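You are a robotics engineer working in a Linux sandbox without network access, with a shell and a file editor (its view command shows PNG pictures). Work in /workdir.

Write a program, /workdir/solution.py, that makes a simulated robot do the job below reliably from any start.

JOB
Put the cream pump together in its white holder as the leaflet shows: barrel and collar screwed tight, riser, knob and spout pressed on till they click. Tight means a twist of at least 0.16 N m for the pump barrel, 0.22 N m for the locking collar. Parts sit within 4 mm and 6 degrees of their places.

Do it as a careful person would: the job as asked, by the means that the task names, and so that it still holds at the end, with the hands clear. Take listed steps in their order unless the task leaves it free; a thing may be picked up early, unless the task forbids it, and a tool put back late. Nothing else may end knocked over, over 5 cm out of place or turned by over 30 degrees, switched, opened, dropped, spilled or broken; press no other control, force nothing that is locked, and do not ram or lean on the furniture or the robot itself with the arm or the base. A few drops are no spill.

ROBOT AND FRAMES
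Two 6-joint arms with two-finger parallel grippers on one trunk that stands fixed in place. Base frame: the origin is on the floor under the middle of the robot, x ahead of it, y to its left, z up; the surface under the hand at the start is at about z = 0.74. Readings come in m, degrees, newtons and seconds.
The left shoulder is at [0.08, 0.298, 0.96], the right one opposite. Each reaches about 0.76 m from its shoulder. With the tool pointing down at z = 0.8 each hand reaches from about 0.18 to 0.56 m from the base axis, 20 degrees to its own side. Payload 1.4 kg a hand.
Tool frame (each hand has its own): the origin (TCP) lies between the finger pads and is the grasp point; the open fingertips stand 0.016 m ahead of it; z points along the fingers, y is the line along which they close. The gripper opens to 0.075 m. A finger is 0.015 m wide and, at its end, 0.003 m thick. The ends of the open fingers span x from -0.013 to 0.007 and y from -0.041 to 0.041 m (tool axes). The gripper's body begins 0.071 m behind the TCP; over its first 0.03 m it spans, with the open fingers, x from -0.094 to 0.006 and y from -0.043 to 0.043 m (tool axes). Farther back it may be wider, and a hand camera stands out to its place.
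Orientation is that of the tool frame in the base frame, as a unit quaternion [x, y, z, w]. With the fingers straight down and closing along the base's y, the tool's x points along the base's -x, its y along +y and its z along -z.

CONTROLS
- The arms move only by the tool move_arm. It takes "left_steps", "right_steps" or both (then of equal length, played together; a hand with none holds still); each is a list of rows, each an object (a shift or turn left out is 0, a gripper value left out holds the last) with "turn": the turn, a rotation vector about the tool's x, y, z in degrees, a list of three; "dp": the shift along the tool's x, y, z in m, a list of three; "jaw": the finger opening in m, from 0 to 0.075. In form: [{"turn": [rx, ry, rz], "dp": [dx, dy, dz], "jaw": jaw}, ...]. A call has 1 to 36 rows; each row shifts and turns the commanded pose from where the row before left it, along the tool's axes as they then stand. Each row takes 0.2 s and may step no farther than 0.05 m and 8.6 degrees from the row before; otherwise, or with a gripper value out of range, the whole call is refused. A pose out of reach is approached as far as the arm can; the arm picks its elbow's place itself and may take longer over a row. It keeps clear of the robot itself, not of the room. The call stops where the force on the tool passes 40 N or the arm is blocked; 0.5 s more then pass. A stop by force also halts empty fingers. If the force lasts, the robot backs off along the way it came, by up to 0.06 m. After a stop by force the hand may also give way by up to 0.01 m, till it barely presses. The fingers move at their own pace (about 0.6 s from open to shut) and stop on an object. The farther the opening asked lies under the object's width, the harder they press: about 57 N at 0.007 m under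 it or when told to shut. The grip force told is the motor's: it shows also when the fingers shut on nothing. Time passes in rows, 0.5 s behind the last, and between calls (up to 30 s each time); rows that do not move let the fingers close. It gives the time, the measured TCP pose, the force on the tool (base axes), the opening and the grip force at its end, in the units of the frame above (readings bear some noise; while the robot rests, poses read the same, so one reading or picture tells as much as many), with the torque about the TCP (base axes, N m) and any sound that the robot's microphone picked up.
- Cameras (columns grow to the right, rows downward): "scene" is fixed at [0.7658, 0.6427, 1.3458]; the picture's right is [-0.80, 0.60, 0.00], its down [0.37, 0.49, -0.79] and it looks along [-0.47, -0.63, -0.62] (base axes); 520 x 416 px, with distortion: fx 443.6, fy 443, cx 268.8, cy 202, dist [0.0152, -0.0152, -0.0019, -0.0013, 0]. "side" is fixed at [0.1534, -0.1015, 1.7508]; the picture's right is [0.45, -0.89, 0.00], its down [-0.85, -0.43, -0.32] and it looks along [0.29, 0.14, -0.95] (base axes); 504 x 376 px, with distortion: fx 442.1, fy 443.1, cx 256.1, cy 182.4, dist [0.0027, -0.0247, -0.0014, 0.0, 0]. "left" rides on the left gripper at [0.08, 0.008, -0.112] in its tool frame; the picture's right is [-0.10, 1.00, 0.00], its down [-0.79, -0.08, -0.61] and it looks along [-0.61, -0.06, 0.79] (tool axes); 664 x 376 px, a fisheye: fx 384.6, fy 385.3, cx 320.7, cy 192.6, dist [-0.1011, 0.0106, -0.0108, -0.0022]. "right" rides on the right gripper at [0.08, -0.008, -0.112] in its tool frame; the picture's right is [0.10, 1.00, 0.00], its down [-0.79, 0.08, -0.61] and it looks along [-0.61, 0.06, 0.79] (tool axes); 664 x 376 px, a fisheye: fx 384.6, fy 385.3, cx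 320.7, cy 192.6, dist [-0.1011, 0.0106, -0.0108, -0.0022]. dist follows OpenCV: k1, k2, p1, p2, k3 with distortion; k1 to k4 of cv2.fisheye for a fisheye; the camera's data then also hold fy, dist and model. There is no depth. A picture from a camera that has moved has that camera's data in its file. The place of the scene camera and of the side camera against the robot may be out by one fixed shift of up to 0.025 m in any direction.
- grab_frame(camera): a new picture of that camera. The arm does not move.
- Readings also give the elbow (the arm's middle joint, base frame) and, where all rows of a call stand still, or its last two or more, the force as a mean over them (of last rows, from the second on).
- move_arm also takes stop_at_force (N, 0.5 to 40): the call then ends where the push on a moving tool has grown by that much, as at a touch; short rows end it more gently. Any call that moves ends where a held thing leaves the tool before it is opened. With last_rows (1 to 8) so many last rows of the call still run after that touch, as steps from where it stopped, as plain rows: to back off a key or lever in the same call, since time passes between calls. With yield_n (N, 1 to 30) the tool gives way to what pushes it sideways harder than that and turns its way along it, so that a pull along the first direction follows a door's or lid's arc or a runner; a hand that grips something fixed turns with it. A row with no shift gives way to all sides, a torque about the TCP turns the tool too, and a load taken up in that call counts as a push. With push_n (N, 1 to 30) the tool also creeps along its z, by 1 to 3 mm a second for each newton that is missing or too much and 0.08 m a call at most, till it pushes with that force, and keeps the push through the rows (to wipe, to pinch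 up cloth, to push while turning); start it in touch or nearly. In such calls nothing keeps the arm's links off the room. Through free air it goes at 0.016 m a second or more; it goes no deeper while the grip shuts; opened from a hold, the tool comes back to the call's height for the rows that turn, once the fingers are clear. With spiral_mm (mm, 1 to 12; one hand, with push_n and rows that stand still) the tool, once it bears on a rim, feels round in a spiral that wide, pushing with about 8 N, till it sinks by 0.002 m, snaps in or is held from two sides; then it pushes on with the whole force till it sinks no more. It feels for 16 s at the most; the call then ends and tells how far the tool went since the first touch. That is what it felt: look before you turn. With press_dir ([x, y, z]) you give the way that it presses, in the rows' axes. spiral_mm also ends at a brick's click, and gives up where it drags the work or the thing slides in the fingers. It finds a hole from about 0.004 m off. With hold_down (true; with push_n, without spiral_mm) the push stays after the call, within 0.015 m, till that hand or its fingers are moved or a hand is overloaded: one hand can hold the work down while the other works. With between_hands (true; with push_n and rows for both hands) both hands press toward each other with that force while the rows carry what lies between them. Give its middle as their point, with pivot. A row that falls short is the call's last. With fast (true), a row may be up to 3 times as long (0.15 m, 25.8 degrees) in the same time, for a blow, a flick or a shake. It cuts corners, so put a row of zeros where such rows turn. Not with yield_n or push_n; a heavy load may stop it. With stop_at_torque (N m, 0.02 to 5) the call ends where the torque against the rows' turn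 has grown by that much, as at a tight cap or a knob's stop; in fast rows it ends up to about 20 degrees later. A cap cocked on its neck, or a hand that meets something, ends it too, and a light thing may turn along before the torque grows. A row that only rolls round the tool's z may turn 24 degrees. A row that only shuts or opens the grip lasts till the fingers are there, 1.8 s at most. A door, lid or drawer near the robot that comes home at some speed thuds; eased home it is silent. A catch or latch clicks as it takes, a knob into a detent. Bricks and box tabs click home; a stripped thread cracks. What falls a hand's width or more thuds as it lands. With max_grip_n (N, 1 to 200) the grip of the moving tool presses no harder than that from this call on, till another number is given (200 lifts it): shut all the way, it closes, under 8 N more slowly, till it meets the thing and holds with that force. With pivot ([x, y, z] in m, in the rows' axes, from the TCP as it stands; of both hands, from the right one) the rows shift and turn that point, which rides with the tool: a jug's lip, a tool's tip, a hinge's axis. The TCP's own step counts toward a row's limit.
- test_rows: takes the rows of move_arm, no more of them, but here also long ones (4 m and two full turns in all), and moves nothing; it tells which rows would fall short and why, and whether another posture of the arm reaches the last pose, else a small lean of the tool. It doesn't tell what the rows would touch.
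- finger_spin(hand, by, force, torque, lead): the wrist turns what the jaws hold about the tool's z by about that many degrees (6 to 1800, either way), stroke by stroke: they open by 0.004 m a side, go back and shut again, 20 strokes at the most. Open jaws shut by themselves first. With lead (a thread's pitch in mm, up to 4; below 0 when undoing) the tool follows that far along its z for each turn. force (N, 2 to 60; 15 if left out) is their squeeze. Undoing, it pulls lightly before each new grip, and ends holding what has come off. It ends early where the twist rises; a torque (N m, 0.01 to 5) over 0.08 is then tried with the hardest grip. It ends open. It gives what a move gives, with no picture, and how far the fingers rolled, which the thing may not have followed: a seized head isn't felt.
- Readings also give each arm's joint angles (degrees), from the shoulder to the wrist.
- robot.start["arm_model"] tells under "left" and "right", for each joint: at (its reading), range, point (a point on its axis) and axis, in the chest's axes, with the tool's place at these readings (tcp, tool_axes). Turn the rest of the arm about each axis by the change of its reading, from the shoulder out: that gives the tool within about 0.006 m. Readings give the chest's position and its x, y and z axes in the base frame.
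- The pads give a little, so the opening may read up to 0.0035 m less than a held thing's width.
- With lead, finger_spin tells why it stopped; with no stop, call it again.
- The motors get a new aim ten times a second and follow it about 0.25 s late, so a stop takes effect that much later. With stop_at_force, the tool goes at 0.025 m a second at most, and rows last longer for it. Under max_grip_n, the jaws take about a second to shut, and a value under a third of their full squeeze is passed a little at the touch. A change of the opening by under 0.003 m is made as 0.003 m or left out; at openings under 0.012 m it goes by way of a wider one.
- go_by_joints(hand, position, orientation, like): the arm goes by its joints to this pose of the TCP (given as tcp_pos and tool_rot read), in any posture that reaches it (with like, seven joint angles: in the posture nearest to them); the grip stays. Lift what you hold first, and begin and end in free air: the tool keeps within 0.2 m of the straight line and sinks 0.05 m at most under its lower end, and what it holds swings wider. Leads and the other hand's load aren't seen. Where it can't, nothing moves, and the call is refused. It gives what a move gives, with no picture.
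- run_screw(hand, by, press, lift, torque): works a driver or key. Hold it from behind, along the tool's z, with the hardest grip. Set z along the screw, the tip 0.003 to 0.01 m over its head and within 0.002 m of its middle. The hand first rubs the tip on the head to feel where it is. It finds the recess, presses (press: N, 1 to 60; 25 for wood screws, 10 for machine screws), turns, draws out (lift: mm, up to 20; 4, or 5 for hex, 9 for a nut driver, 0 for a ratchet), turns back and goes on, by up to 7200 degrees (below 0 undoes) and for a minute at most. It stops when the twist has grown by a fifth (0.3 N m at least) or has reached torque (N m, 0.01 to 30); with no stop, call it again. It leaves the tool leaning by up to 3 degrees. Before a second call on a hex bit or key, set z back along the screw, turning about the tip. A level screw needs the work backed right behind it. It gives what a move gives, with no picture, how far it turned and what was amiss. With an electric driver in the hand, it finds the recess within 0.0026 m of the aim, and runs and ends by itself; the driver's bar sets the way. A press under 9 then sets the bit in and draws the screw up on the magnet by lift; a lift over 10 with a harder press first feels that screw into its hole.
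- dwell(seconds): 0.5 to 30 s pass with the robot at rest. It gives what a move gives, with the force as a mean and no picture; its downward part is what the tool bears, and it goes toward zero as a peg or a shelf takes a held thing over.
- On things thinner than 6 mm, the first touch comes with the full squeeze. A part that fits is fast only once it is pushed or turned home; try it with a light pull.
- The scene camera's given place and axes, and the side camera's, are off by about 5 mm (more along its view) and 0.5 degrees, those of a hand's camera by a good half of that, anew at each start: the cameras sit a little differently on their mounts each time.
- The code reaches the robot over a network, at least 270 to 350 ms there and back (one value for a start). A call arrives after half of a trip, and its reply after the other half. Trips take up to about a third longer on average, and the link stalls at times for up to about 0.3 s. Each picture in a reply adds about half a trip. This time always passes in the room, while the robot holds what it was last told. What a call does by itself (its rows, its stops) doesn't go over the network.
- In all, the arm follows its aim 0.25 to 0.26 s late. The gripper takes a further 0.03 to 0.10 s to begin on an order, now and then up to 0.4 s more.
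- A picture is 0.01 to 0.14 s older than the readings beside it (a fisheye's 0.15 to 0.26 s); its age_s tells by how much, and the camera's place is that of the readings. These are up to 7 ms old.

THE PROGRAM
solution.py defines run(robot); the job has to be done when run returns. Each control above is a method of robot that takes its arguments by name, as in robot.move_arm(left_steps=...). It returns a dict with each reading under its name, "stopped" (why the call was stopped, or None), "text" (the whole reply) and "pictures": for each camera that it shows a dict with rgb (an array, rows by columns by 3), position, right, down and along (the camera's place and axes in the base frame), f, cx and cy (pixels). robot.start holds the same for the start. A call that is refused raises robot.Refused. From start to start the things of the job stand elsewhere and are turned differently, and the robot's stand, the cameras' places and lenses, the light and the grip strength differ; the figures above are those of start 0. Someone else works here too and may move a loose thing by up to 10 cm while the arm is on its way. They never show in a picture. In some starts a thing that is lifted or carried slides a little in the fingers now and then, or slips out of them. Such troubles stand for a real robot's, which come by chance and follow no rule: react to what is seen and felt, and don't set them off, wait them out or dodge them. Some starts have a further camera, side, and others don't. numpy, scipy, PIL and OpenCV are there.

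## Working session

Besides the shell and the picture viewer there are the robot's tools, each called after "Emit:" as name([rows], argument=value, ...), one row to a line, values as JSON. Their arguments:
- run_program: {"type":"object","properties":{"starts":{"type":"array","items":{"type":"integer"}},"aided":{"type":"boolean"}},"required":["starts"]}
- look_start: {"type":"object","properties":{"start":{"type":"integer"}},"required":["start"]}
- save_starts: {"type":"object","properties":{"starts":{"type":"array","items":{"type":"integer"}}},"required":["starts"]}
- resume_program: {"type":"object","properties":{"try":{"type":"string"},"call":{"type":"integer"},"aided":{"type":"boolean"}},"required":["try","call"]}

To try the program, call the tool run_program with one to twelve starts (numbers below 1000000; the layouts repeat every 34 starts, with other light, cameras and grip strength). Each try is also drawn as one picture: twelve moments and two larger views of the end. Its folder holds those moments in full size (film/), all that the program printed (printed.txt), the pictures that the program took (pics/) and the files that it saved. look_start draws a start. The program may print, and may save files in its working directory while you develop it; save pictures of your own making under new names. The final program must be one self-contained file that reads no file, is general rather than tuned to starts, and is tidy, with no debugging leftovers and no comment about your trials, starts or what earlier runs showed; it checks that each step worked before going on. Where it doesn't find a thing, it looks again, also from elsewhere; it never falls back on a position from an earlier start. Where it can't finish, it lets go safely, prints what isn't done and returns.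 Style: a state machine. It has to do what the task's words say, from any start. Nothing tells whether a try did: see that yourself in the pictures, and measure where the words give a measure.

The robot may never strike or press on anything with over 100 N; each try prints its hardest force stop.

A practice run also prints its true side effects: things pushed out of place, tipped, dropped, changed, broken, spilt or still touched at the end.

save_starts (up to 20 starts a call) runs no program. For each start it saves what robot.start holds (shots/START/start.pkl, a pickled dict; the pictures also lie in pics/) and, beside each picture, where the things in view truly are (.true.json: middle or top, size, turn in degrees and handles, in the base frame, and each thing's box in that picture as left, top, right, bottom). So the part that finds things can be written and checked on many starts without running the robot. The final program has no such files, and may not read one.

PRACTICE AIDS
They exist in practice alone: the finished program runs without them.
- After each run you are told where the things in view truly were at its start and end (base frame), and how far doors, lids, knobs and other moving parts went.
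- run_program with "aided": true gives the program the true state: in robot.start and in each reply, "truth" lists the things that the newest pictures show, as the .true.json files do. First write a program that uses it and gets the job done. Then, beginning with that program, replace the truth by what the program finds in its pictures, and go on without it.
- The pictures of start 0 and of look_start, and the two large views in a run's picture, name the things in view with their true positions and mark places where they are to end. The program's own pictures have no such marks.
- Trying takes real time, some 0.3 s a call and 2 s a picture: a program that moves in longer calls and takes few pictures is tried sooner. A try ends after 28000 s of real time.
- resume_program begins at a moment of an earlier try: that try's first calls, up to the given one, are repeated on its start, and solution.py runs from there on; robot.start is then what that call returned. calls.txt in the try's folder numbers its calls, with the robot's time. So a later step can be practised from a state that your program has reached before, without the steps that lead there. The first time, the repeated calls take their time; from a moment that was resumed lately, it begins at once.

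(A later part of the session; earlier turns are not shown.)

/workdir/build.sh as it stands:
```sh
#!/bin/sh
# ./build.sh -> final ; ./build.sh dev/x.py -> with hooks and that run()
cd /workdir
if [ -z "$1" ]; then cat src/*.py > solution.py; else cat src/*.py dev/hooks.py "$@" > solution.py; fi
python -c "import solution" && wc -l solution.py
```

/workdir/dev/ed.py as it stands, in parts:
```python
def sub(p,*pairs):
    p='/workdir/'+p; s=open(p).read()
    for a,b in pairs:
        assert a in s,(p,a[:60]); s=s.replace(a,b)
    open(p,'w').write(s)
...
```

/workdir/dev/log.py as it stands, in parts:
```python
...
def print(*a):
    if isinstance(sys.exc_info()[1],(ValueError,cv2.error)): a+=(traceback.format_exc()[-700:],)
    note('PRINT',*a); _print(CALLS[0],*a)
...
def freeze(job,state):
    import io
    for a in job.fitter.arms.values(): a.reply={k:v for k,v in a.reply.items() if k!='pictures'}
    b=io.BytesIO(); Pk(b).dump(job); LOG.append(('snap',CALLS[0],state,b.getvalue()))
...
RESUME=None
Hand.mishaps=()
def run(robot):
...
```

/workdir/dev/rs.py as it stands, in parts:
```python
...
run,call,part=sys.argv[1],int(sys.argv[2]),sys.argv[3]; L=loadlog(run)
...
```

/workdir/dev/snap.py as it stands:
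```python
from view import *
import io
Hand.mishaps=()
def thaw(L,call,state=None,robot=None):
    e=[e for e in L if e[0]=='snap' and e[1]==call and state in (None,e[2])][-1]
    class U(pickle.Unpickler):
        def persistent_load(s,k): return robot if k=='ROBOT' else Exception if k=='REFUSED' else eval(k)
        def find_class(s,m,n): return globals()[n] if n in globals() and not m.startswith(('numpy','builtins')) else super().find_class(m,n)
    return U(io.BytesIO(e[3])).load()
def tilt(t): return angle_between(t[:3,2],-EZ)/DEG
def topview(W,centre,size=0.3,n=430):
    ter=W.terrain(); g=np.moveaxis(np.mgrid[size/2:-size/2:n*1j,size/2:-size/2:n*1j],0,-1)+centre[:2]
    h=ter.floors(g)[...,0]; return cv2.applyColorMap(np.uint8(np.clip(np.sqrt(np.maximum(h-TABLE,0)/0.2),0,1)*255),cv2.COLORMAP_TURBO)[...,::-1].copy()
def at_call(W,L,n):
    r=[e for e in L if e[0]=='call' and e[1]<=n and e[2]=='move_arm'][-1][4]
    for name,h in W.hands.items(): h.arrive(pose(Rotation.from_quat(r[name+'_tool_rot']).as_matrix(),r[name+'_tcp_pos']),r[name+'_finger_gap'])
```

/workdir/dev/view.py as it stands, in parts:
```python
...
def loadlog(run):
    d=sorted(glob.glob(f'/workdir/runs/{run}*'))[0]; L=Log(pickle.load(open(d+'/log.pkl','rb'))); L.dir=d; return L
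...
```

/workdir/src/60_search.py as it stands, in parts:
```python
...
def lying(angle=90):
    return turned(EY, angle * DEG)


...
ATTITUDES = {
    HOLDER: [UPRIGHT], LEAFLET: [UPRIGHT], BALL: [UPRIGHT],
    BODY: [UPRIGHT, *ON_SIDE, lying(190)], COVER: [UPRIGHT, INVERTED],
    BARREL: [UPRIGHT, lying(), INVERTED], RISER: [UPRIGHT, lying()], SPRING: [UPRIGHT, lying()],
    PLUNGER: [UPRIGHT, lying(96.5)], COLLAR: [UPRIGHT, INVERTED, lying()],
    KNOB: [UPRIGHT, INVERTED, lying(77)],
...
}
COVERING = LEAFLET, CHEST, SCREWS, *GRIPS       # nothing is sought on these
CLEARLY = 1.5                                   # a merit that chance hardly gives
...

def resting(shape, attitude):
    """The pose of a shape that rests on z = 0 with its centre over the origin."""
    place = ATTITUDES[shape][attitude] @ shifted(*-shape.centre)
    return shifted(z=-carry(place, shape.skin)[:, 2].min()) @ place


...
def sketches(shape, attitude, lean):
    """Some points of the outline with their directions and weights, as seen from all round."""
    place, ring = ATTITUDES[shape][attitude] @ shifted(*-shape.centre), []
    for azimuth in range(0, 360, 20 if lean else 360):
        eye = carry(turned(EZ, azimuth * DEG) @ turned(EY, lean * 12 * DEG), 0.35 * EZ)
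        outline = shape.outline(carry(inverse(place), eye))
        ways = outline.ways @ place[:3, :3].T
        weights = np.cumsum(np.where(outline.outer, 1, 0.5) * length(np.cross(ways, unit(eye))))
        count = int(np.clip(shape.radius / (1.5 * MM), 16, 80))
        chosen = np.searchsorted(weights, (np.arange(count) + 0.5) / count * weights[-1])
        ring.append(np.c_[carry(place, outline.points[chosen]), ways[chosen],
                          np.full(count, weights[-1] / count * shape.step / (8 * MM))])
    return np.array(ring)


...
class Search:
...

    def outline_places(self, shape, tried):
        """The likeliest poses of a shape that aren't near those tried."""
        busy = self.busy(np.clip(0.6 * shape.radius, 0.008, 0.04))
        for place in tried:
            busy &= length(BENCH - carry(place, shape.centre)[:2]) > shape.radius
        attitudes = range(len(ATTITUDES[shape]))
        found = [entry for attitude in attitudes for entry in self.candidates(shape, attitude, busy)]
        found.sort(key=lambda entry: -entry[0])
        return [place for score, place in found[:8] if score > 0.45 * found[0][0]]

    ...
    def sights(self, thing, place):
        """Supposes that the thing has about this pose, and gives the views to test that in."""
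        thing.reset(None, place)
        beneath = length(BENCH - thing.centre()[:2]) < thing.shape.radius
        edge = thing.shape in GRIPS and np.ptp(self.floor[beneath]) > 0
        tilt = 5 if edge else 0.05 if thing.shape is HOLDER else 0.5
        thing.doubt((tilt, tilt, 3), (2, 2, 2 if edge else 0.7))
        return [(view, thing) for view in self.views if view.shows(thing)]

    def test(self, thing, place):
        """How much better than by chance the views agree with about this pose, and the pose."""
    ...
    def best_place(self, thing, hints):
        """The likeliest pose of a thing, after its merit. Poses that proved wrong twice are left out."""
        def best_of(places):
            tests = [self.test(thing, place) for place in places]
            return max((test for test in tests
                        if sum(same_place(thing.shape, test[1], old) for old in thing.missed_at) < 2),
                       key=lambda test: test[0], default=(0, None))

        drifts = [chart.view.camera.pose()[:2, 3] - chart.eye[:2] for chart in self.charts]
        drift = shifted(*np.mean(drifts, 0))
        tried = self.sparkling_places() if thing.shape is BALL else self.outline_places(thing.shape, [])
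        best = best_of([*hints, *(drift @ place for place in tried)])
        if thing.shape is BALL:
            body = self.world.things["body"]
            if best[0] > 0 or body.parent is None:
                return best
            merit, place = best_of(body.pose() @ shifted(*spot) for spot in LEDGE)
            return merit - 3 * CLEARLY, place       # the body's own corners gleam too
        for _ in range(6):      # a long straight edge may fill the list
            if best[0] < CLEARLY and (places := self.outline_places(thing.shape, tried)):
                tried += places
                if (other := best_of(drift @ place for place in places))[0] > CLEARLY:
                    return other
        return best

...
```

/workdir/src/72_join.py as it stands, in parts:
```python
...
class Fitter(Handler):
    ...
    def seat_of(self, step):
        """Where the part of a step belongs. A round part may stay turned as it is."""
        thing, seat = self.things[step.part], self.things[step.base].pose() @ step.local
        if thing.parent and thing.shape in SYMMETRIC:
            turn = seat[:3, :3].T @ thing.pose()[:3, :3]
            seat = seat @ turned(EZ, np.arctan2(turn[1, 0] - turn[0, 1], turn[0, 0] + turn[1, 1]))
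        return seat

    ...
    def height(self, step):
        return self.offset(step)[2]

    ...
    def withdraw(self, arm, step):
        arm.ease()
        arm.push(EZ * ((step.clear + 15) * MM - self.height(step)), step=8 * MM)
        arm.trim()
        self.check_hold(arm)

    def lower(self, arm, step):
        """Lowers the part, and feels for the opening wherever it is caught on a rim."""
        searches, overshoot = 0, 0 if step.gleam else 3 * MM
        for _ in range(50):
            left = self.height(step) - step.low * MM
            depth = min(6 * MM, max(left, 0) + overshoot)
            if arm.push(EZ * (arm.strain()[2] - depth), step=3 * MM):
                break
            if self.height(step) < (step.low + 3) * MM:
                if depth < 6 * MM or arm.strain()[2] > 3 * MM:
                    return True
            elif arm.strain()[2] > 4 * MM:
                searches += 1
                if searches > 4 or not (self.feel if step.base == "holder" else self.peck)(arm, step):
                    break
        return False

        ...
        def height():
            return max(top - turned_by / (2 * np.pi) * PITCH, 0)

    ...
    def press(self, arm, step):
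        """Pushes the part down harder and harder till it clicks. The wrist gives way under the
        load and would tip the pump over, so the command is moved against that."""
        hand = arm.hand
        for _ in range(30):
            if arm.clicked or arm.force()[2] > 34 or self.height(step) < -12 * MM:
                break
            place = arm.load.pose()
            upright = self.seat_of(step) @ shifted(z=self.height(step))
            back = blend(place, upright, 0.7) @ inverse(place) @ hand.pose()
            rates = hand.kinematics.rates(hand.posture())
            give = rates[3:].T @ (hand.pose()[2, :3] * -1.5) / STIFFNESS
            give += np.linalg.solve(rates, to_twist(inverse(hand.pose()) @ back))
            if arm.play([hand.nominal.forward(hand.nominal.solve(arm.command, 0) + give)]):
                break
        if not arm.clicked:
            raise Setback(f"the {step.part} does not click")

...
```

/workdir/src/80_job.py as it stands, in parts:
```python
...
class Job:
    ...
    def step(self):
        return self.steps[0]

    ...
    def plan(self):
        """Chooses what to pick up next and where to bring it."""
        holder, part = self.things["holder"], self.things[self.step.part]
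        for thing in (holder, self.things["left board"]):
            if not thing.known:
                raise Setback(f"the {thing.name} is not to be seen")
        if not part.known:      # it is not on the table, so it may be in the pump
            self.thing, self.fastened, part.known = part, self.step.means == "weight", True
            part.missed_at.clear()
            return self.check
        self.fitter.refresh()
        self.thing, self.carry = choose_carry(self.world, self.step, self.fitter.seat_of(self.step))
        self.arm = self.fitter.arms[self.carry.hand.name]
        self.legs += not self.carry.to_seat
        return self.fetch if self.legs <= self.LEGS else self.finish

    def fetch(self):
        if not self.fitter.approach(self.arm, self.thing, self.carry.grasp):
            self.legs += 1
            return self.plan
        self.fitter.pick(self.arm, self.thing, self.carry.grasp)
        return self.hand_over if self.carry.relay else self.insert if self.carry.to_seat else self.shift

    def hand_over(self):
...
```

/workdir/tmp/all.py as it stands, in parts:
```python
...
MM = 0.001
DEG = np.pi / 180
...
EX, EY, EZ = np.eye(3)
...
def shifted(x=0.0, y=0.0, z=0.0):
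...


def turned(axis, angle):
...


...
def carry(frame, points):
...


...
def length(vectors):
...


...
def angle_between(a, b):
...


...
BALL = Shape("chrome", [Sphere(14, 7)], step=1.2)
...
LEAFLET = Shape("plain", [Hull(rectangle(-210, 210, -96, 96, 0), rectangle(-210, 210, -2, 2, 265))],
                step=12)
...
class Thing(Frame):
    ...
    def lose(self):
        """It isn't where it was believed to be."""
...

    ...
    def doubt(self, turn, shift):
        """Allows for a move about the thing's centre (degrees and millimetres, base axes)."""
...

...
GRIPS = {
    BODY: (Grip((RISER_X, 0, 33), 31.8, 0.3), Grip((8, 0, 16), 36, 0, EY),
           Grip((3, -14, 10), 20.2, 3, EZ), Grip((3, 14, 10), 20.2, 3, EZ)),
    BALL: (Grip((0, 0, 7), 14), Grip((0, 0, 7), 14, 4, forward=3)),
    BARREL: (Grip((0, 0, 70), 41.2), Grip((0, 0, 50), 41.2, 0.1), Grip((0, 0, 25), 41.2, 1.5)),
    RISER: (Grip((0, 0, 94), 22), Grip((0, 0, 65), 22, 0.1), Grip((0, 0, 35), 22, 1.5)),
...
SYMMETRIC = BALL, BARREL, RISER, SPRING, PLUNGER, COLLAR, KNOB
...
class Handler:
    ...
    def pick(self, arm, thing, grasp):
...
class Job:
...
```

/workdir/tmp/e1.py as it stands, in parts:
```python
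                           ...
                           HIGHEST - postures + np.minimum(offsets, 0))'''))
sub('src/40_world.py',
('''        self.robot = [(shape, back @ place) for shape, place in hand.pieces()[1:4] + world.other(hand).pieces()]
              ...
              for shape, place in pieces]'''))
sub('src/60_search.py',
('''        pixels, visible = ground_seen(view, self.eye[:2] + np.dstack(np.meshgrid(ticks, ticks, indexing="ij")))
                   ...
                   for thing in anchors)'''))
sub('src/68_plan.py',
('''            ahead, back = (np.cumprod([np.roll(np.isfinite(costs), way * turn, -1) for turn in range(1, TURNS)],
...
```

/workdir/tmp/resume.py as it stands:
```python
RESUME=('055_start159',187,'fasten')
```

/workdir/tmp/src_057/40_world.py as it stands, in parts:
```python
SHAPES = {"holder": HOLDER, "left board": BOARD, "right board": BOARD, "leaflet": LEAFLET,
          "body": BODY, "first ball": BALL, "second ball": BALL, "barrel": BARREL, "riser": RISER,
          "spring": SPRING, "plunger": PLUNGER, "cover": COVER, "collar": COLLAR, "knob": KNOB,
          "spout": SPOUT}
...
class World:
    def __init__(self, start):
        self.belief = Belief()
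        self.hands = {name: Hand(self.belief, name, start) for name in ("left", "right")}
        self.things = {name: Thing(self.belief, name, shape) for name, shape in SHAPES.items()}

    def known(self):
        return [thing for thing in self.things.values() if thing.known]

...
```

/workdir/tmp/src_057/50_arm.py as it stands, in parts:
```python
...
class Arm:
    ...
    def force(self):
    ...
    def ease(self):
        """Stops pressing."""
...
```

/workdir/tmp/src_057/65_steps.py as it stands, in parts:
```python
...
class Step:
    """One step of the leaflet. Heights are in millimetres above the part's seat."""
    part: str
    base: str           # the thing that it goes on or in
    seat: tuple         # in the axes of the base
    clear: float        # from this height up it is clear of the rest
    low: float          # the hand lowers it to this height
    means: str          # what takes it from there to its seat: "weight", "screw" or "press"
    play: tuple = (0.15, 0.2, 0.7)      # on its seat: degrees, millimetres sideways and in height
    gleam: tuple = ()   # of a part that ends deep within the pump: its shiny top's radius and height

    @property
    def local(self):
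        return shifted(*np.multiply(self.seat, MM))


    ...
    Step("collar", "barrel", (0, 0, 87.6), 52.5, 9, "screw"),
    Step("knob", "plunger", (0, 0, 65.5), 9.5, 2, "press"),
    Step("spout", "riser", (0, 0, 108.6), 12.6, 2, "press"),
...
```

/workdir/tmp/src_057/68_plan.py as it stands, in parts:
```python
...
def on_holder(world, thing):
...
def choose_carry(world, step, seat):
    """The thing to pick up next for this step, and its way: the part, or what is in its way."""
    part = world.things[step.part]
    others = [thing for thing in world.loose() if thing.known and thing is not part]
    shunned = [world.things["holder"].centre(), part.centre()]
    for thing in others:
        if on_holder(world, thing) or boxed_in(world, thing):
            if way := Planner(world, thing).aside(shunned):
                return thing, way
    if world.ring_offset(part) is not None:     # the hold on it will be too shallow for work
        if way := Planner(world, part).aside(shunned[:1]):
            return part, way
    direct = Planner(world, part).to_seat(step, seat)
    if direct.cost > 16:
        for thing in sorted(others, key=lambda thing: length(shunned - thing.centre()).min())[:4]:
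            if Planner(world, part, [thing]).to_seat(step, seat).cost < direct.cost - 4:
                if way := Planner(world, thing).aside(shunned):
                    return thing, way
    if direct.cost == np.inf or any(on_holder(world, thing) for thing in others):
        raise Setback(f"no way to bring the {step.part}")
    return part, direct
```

View /workdir/tmp/a.png

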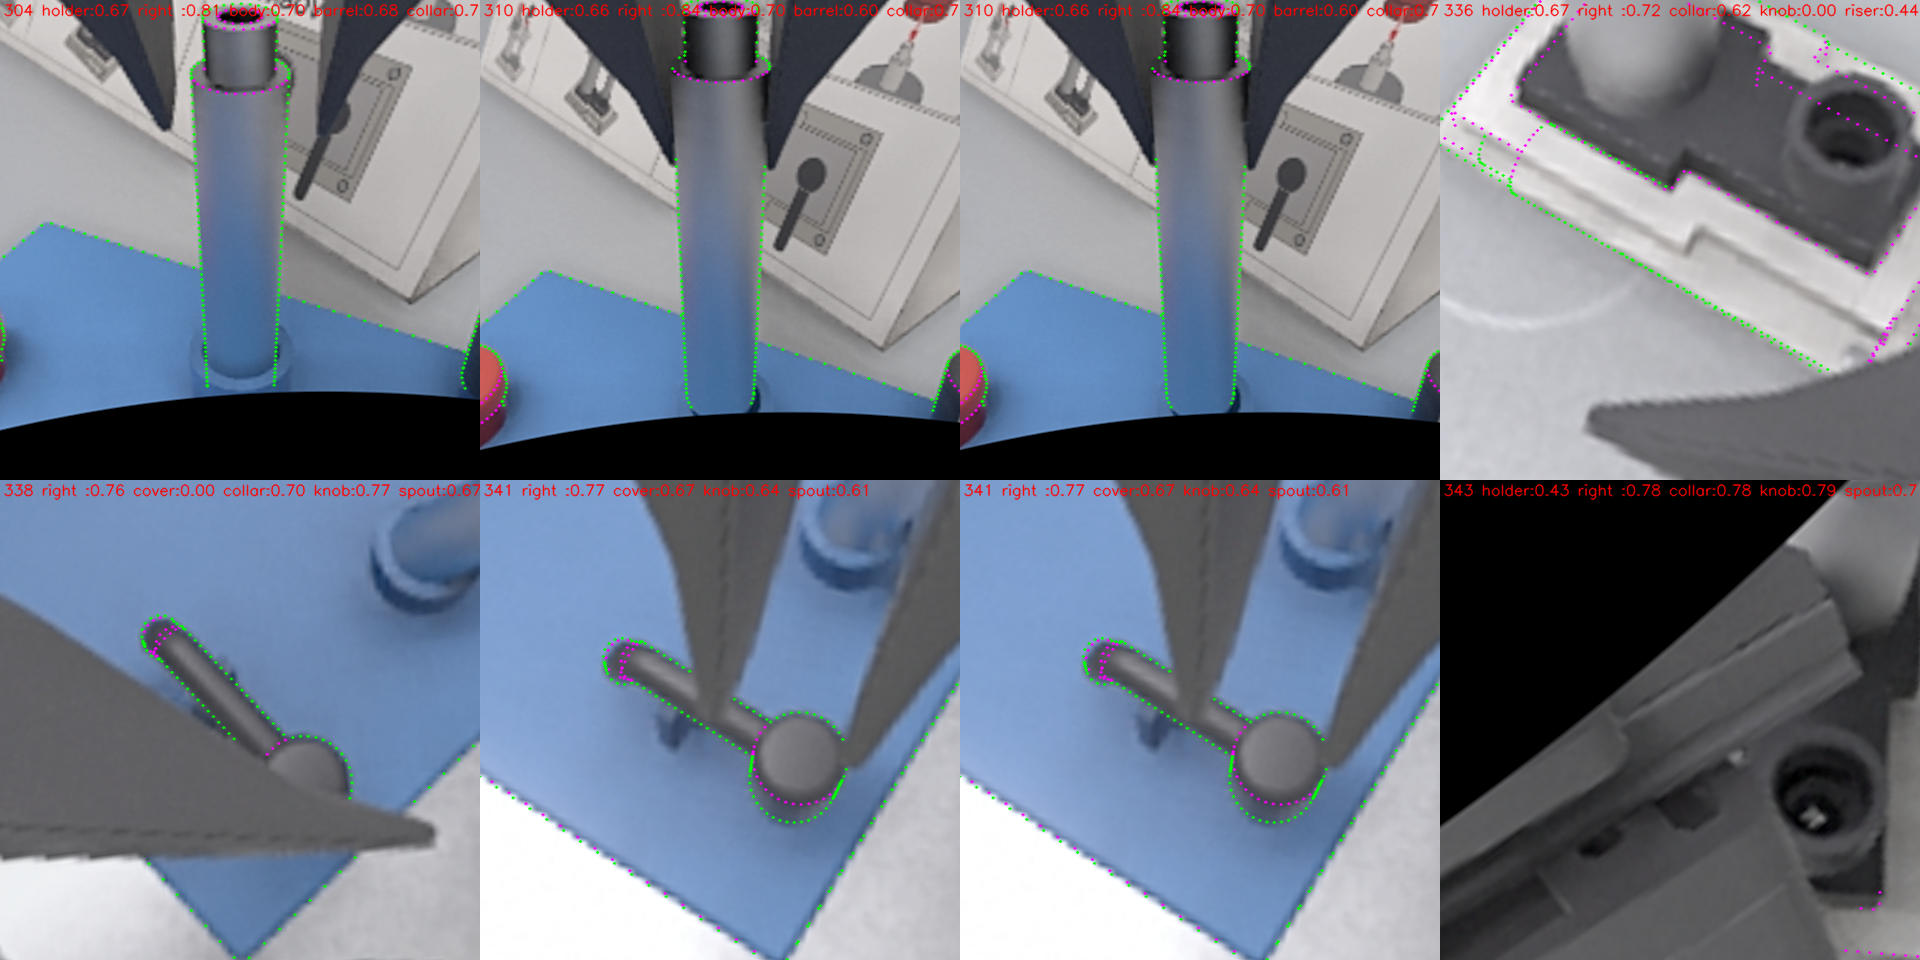

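```bash
cd /workdir/dev && grep -n "clicked" ../src/*.py *.py | cut -c1-140; python rs.py 059_start171 311 riser 2>&1 | grep test | head -40; grep -n "== survey cover" ../runs/057_start17/notes.txt; grep -n "Step(" ../src/*.py | head -2
```

```text
../src/50_arm.py:21:        self.halted = self.clicked = False
../src/50_arm.py:33:        self.clicked |= "snap" in str(reply.get("heard"))
../src/72_join.py:225:            if arm.clicked or arm.force()[2] > 34 or self.height(step) < -12 * MM:
../src/72_join.py:235:        if not arm.clicked:
../src/80_job.py:89:            self.arm.clicked = False
../src/80_job.py:90:            if self.fitter.lower(self.arm, self.step) or self.arm.clicked:
../src/80_job.py:142:        self.arm.clicked = False
  test [ 478. -266.  809.] t0 y-87 -1.62
  test [ 250. -452.  751.] t90 y0 0.92
  test [ 274. -444.  751.] t90 y8 -0.30
  test [ 590. -448.  751.] t90 y8 0.17
  test [ 250. -448.  751.] t90 y-176 -0.49
  test [ 590. -448.  751.] t90 y-176 0.80
  test [ 618. -448.  751.] t90 y0 0.73
  test [ 470. -444.  751.] t90 y176 0.72
  test [ 490. -424.  751.] t90 y0 0.65
  test [ 250. -184.  751.] t90 y-92 -1.23
  test [518.  -8. 756.] t90 y92 1.43
  test [250. 476. 751.] t90 y84 0.18
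  test [250. 184. 751.] t90 y-84 -0.10
  test [ 826. -248.  751.] t90 y-167 0.00
  test [ 826. -240.  751.] t90 y0 0.00
  test [250. 300. 751.] t90 y-84 -1.00
  test [262.  56. 751.] t90 y-92 -0.91
  test [ 586. -312.  751.] t90 y-17 0.63
  test [454.  -8. 755.] t90 y92 1.98
393:789 == survey cover t=1664 cpu=257 mem=323
419:832 == survey cover t=1805 cpu=312 mem=329
445:874 == survey cover t=1941 cpu=354 mem=332
../src/65_steps.py:19:    Step("body", "holder", (0, 0, 1), 9, 0, "weight", (0.5, 0.6, 0.4)),
../src/65_steps.py:20:    Step("first ball", "body", (BARREL_X, 0, 14), 16.4, 17, "weight", gleam=(1, 12)),
```

```bash
cd /workdir/dev && python - <<'E'
from ed import *
sub('src/50_arm.py',
('self.halted = self.clicked = False','self.halted = False'),
('self.clicked |= "snap"','self.world.clicked |= "snap"'))
sub('src/40_world.py',
('''for name, shape in SHAPES.items()}

    def known''','''for name, shape in SHAPES.items()}
        self.clicked = False        # since the part in hand was fetched

    def known'''))
sub('src/80_job.py',
('''            self.arm.clicked = False
            if self.fitter.lower(self.arm, self.step) or self.arm.clicked:''','''            if self.fitter.lower(self.arm, self.step) or self.world.clicked:'''),
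('''        self.arm.clicked = False
''',''),
('''        self.fitter.pick(self.arm, self.thing, self.carry.grasp)
''','''        self.fitter.pick(self.arm, self.thing, self.carry.grasp)
        self.world.clicked = False
'''),
('''        self.thing, self.carry = choose_carry(self.world, self.step, self.fitter.seat_of(self.step))
''','''        self.thing, self.carry = choose_carry(self.world, self.step, self.fitter.seat_of(self.step))
'''))
sub('src/72_join.py',
('''        for _ in range(30):
            if arm.clicked or arm.force()[2] > 34 or self.height(step) < -12 * MM:''',
'''        for _ in range(50):
            if self.world.clicked or arm.force()[2] > 34 or self.height(step) < -step.sinks * MM:'''),
('''        if not arm.clicked:
''','''        arm.ease()
        if not self.world.clicked:
'''))
sub('src/65_steps.py',
('''shiny top's radius and height
''','''shiny top's radius and height
    sinks: float = 12   # how far it may be pushed past its seat, as what is under it gives way
'''),
('''9.5, 2, "press"),''','''9.5, 2, "press", sinks=26),'''))
sub('src/68_plan.py',
('''    if direct.cost == np.inf or any(on_holder(world, thing) for thing in others):
''','''    if direct.cost == np.inf or any(on_holder(world, thing) for thing in others):
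        part.lose()     # it may have been something else that was taken for it
'''))
sub('src/60_search.py',
('''COVERING = LEAFLET''','''# How a fallen part may lean on something.
TIPS = [turned(axis, angle * DEG) for axis in (EX, EY) for angle in (-32, -16, 16, 32)]
ASLANT = {shape: [lying(angle) for angle in range(13, 180, 13) if angle != 91] if shape in SYMMETRIC
          else [tip @ place for place in ATTITUDES[shape] for tip in TIPS] for shape in GRIPS}
COVERING = LEAFLET'''),
('''def resting(shape, attitude):
    """The pose of a shape that rests on z = 0 with its centre over the origin."""
    place = ATTITUDES[shape][attitude] @ shifted(*-shape.centre)
    return shifted(z=-carry(place, shape.skin)[:, 2].min()) @ place
''','''def centred(shape, attitude):
    """The pose of a shape with its centre at the origin. The attitudes aslant follow the others."""
    return (ATTITUDES[shape] + ASLANT.get(shape, []))[attitude] @ shifted(*-shape.centre)


def resting(shape, attitude):
    """The pose of a shape that rests on z = 0 with its centre over the origin."""
    place = centred(shape, attitude)
    return shifted(z=-carry(place, shape.skin)[:, 2].min()) @ place


def leans(shape, place):
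    """Whether a shape at this pose needs something to lean on."""
    up = place[2, :3]
    if shape in SYMMETRIC:
        up = np.array([-length(up[:2]), 0, up[2]])
    return all(angle_between(up, other[2, :3]) > 10 * DEG for other in ATTITUDES[shape])
'''),
('''    place, ring = ATTITUDES[shape][attitude] @ shifted(*-shape.centre), []''','''    place, ring = centred(shape, attitude), []'''),
('''    def outline_places(self, shape, tried):''','''    def outline_places(self, shape, tried, aslant=False):'''),
('''        attitudes = range(len(ATTITUDES[shape]))
        found = [entry''','''        count = len(ATTITUDES[shape])
        attitudes = range(count, count + len(ASLANT[shape])) if aslant else range(count)
        found = [entry'''),
('''        thing.doubt((tilt, tilt, 3), (2, 2, 2 if edge else 0.7))
''','''        thing.doubt((tilt, tilt, 3), (2, 2, 2 if edge else 0.7))
        if thing.shape is not BALL and leans(thing.shape, place):
            thing.doubt(5, (2, 2, 5))
'''),
('''        for _ in range(6):      # a long straight edge may fill the list
''','''        if thing.missed_at and best[0] < 3 * CLEARLY:
            other = best_of(drift @ place for place in self.outline_places(thing.shape, [], aslant=True))
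            if other[0] > max(best[0], CLEARLY) + 1:
                return other
        for _ in range(6):      # a long straight edge may fill the list
'''))
E
cd .. && ./build.sh dev/log.py && cd dev && sed -i 's/^import io$/import io\nWorld.clicked=False/' snap.py && sed -i 's/^Hand.mishaps=()$/Hand.mishaps=(); World.clicked=False/' log.py && time python rs.py 059_start171 311 riser 2>&1 | grep -E "test|^riser" | tail -n +10 | head -40; python - <<'E'
from snap import *
L=loadlog('057_start17')
print([{k:v for k,v in t.items() if k not in('box','boxes','size')} for e in L if e[0]=='truth' and e[1]>800 for t in e[2] if 'cover' in t['name']][-1])
E
```

```text
2977 solution.py
  test [ 490. -248.  801.] t143 y-124 3.92
  test [ 490. -248.  802.] t39 y55 2.26
  test [ 490. -236.  793.] t130 y-114 0.38
riser [ 493. -244.  818.] t29 y56
{'name': 'cover plate', 'centre': [0.489, -0.341, 0.77], 'yaw': -36.0, 'tilt': 23, 'foot_top_z': [0.74, 0.799]}
real	0m29.955s
user	0m29.036s
sys	0m0.389s
```

```bash
cd /workdir/dev && (python rs.py 059_start171 311 riser 2>&1 | grep -E "test" | head -9 | cut -c1-50 > ../tmp/r1.txt; python rs3.py 059_start171 311 riser 2>&1 | tail -1 >> ../tmp/r1.txt) & cd /workdir/dev; (python rs.py 057_start17 789 cover 2>&1 | grep -E "test|^cover" | awk '$1=="cover" || $NF>1.2' | head -24;  python rs3.py 057_start17 789 cover 2>&1 | tail -1) ; wait; cat ../tmp/r1.txt
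```

```text
  test [ 498. -336.  759.] t164 y-42 2.19
  test [ 494. -336.  766.] t148 y48 2.10
  test [ 494. -336.  759.] t16 y-38 2.60
  test [ 494. -340.  768.] t16 y-39 6.57
  test [ 494. -336.  766.] t32 y-128 2.70
  test [ 498. -340.  767.] t164 y-39 4.16
  test [ 494. -344.  782.] t148 y142 4.29
cover [ 493. -339.  771.] t22 y-37
PLAN cover right 8.00309379022303 False [0.318 0.012 0.74 ]
  test [ 478. -266.  809.] t0 y-87 -1.62
  test [ 250. -452.  751.] t90 y0 0.92
  test [ 274. -444.  751.] t90 y8 -0.30
  test [ 590. -448.  751.] t90 y8 0.17
  test [ 250. -448.  751.] t90 y-176 -0.49
  test [ 590. -448.  751.] t90 y-176 0.80
  test [ 618. -448.  751.] t90 y0 0.73
  test [ 490. -248.  807.] t26 y58 5.20
  test [ 490. -248.  806.] t156 y60 3.94
PLAN riser right 1.639898353598506 True [ 0.489 -0.036  0.775]
```

```bash
cd /workdir && cat dev/r.sh dev/x23.py; cat > dev/x26.py <<'E'
# stop after the present step
_adv=Job.advance
def adv(self):
    _adv(self); self.steps=[]; return self.finish
Job.advance=adv
E
dev/r.sh 059_start171 311 survey dev/x26.py
```

```text
#!/bin/sh
# dev/r.sh RUN CALL STATE [extra files] : resume build
cd /workdir; echo "RESUME=('$1',$2,'$3')" > tmp/resume.py; shift 3; ./build.sh dev/log.py tmp/resume.py "$@"
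_adv=Job.advance
def adv(self):
    _adv(self); return None
Job.advance=adv
2983 solution.py
```

Emit:
resume_program(try="059_start171", call=311)

```text
start 171: the program ran to its end; ended at 2002 s after 756 calls; force stops 0; side effects: none; picture: runs/060_start171/film.png
truly, at the start (base frame, m): valve body middle [0.315, 0.19, 0.766], turned -165.0 degrees; valve ball middle [0.352, 0.359, 0.755], turned -92.0 degrees; valve ball middle [0.297, 0.274, 0.747], turned -29.0 degrees; return spring middle [0.452, 0.234, 0.775], turned 152.0 degrees; pump plunger middle [0.657, 0.212, 0.777], turned 141.0 degrees; cover plate middle [0.358, -0.433, 0.751], turned -155.0 degrees; pump barrel middle [0.347, -0.005, 0.76], turned -97.0 degrees; riser tube middle [0.476, -0.263, 0.808], turned -87.0 degrees; locking collar middle [0.389, -0.105, 0.75], turned 8.0 degrees; pump knob middle [0.437, -0.177, 0.76], turned -9.0 degrees; pump spout middle [0.48, -0.338, 0.779], turned -87.0 degrees; drying board middle [0.441, 0.262, 0.752], turned -88.0 degrees; drying board middle [0.426, -0.266, 0.76], turned -87.0 degrees; yellow price ticket middle [0.45, -0.729, 0.77], turned -90.0 degrees
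truly, at the end (base frame, m): valve body middle [0.488, 0.001, 0.768], turned -90.0 degrees; return spring middle [0.452, 0.234, 0.775], turned 152.0 degrees; pump plunger middle [0.657, 0.212, 0.777], turned 141.0 degrees; cover plate middle [0.358, -0.433, 0.751], turned -155.0 degrees; pump barrel middle [0.487, 0.03, 0.819], turned -164.0 degrees; riser tube middle [0.369, 0.005, 0.751], turned 48.0 degrees; locking collar middle [0.389, -0.105, 0.75], turned 8.0 degrees; pump knob middle [0.437, -0.177, 0.76], turned -9.0 degrees; pump spout middle [0.48, -0.338, 0.779], turned -87.0 degrees; green plug middle [0.3, 0.558, 0.747], turned -90.0 degrees; red plug middle [0.384, 0.558, 0.747], turned -90.0 degrees; blue plug middle [0.342, 0.628, 0.747], turned -90.0 degrees; drying board middle [0.441, 0.262, 0.752], turned -88.0 degrees; drying board middle [0.426, -0.266, 0.76], turned -87.0 degrees; yellow price ticket middle [0.45, -0.729, 0.77], turned -90.0 degrees
578 Setback: the riser does not go in.
840 Setback: the riser does not go in.
1051 Setback: the riser does not go in.
1067 Not done: riser, spring, plunger, cover, collar, knob, spout.
```

```bash
cd /workdir; grep -v -E "^ *[0-9]+      (holder|left|right|leaf|body|first|second|barrel|spring|plunger|cover|collar|knob|spout)" runs/060_start171/notes.txt | cut -c1-150 | head -48; grep -E "plan riser \[|PRINT" runs/060_start171/notes.txt | cut -c1-150
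```

```text
311 == survey riser t=590 cpu=1 mem=96
349      riser [ 489. -248.  808.] t151 y60
349 == plan riser t=694 cpu=32 mem=269
349   plan riser [ 489. -248.  808.] t151 y-34 | right cost 7.2 at [ 0.  0. 65.] tilt 51>10 ('to', array([405., -43., 751.]), np.float64(0.0))
349 == fetch riser t=694 cpu=43 mem=283
351     look r riser 0.72/27 riser [ 490. -247.  808.] t151 y-34
354     look r riser 0.75/76 riser [ 490. -248.  807.] t151 y-34
356     look r riser 0.75/73 riser [ 490. -248.  807.] t151 y-34
358   < grip strain [ 0.1  0.3 -0.3] F [ 1. -0.  0.] gap 20.8 off [-0.2  0.   0.1  0.   0.5 -0.2]
360     look r riser 0.58/64 [-57.7  57.  -75.4 -62.7  -0.9 -13.2]
360 == shift riser t=740 cpu=45 mem=283
362     look r riser 0.43/66 [-57.7  57.9 -75.7 -61.9   0.  -12. ]
371     look r riser 0.50/76 riser [359.  -1. 752.] t92 y-135
371 == plan riser t=759 cpu=46 mem=283
371   plan riser [359.  -1. 752.] t92 y-135 | right cost 3.0 at [ 0.  0. 65.] tilt 32>60 seat
371 == fetch riser t=759 cpu=47 mem=283
373     look r riser 0.68/72 riser [356.  -1. 751.] t91 y-135
375     look r riser 0.65/85 riser [356.  -1. 750.] t91 y-135
377     look r riser 0.65/87 riser [356.  -1. 750.] t91 y-135
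380   < grip strain [0.1 0.5 0.3] F [ 3.  4. -0.] gap 21.3 off [-0.1  0.   0.4  0.  -0.1 -0.1]
382     look r riser 0.60/64 [-91.5 -91.7  52.4  56.7   0.7  43.9]
382 == insert riser t=780 cpu=49 mem=283
384     look r riser 0.70/63 [-91.  -90.9  52.8  56.7   0.5  42.9]
384 == enter riser t=788 cpu=49 mem=283
385     look r body 0.00/0 riser 0.70/63 [   0.2   -2.6 -165.2   36.2   -8.3   58.6]
386   < watch left True
387     look l body 0.53/37 riser 0.64/32 [   1.4    0.1 -165.3   37.8   -6.8   58. ]
391     look r body 0.60/5 riser 0.70/63 [  -1.5   -1.7 -165.5   32.7   -0.9   50.2]
392     look l body 0.57/33 riser 0.70/29 [  -1.5   -1.9 -165.5   33.    -1.4   50.3]
396     look r body 0.78/6 riser 0.70/62 [   0.3   -0.2 -165.7   35.7    0.5   50.2]
397     look l body 0.57/35 riser 0.67/30 [   0.3   -0.3 -165.7   35.7    0.4   50.2]
399     look r body 0.78/7 riser 0.69/63 [   0.3   -0.3 -165.7   35.5    0.3   50. ]
400     look l body 0.57/34 riser 0.67/30 [   0.3   -0.3 -165.7   35.6    0.2   50. ]
403   < align None [-0.5  0.1 -0.   0.5 -1.8 23.8] strain [0.4 0.4 0.3] F [ 1. -0.  2.] gap 21.3
403   < offer None [-0.5  0.1 -0.   0.5 -1.8 23.8] strain [0.4 0.4 0.3] F [ 1. -0.  2.] gap 21.3
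407   > peck [-0.7  0.3  0.  -1.3 -2.5 10.6] strain [ 1.3 -1.1  5.5] F [-7. -4.  8.] gap 21.3
409     look r body 0.77/23 riser 0.71/59 [   0.5    0.2 -165.8   34.1    1.    40.6]
410     look l body 0.57/31 riser 0.68/28 [   0.6    0.  -165.8   34.3    0.8   40.7]
414     look r body 0.82/19 riser 0.69/62 [  -0.2    0.1 -166.    34.2    0.4   41.5]
415     look l body 0.57/31 riser 0.68/31 [  -0.2   -0.1 -166.    34.3    0.2   41.6]
416   < align None [ 0.1 -0.1 -0.   0.3  0.2 14.5] strain [-0.1  0.1  0.1] F [ 2.  2. -2.] gap 21.3
440   < peck False [-1.4 -0.7  0.   0.   1.  11.3] strain [3.1 1.8 6. ] F [1. 0. 2.] gap 21.1
440   < lower False [-1.4 -0.7  0.   0.   1.  11.3] strain [3.1 1.8 6. ] F [1. 0. 2.] gap 21.1
443     look r riser 0.71/62 [-90.2 -89.8  53.4  57.4   0.1  41.4]
444     look r body 0.00/0 riser 0.72/63 [  -1.1    0.2 -167.4   36.5   -2.2   55.6]
445   < watch left True
446     look l body 0.47/32 riser 0.59/36 [  -0.6    2.  -167.4   36.7   -0.9   55. ]
450     look r body 0.49/1 riser 0.71/61 [  -0.7   -0.2 -167.2   34.     0.3   51. ]
349   plan riser [ 489. -248.  808.] t151 y-34 | right cost 7.2 at [ 0.  0. 65.] tilt 51>10 ('to', array([405., -43., 751.]), np.float64(0.0))
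371   plan riser [359.  -1. 752.] t92 y-135 | right cost 3.0 at [ 0.  0. 65.] tilt 32>60 seat
578 PRINT Setback: the riser does not go in.
633   plan riser [368.  14. 753.] t90 y-134 | right cost 2.6 at [ 0.  0. 94.] tilt 30>60 seat
840 PRINT Setback: the riser does not go in.
891   plan riser [363.  10. 749.] t91 y-133 | right cost 3.5 at [ 0.  0. 65.] tilt 21>70 seat
1051 PRINT Setback: the riser does not go in.
1067 PRINT Not done: riser, spring, plunger, cover, collar, knob, spout.
```

```bash
cd /workdir/dev && python view.py 060_start171 351,354,371,373,375,382,387,410 riser 0.16 && python - <<'E'
import cv2
im=cv2.imread('/workdir/tmp/a.png'); cv2.imwrite('/workdir/tmp/a.png',cv2.resize(im,None,fx=0.8,fy=0.8,interpolation=cv2.INTER_AREA))
E
```

```text
(no output)
```

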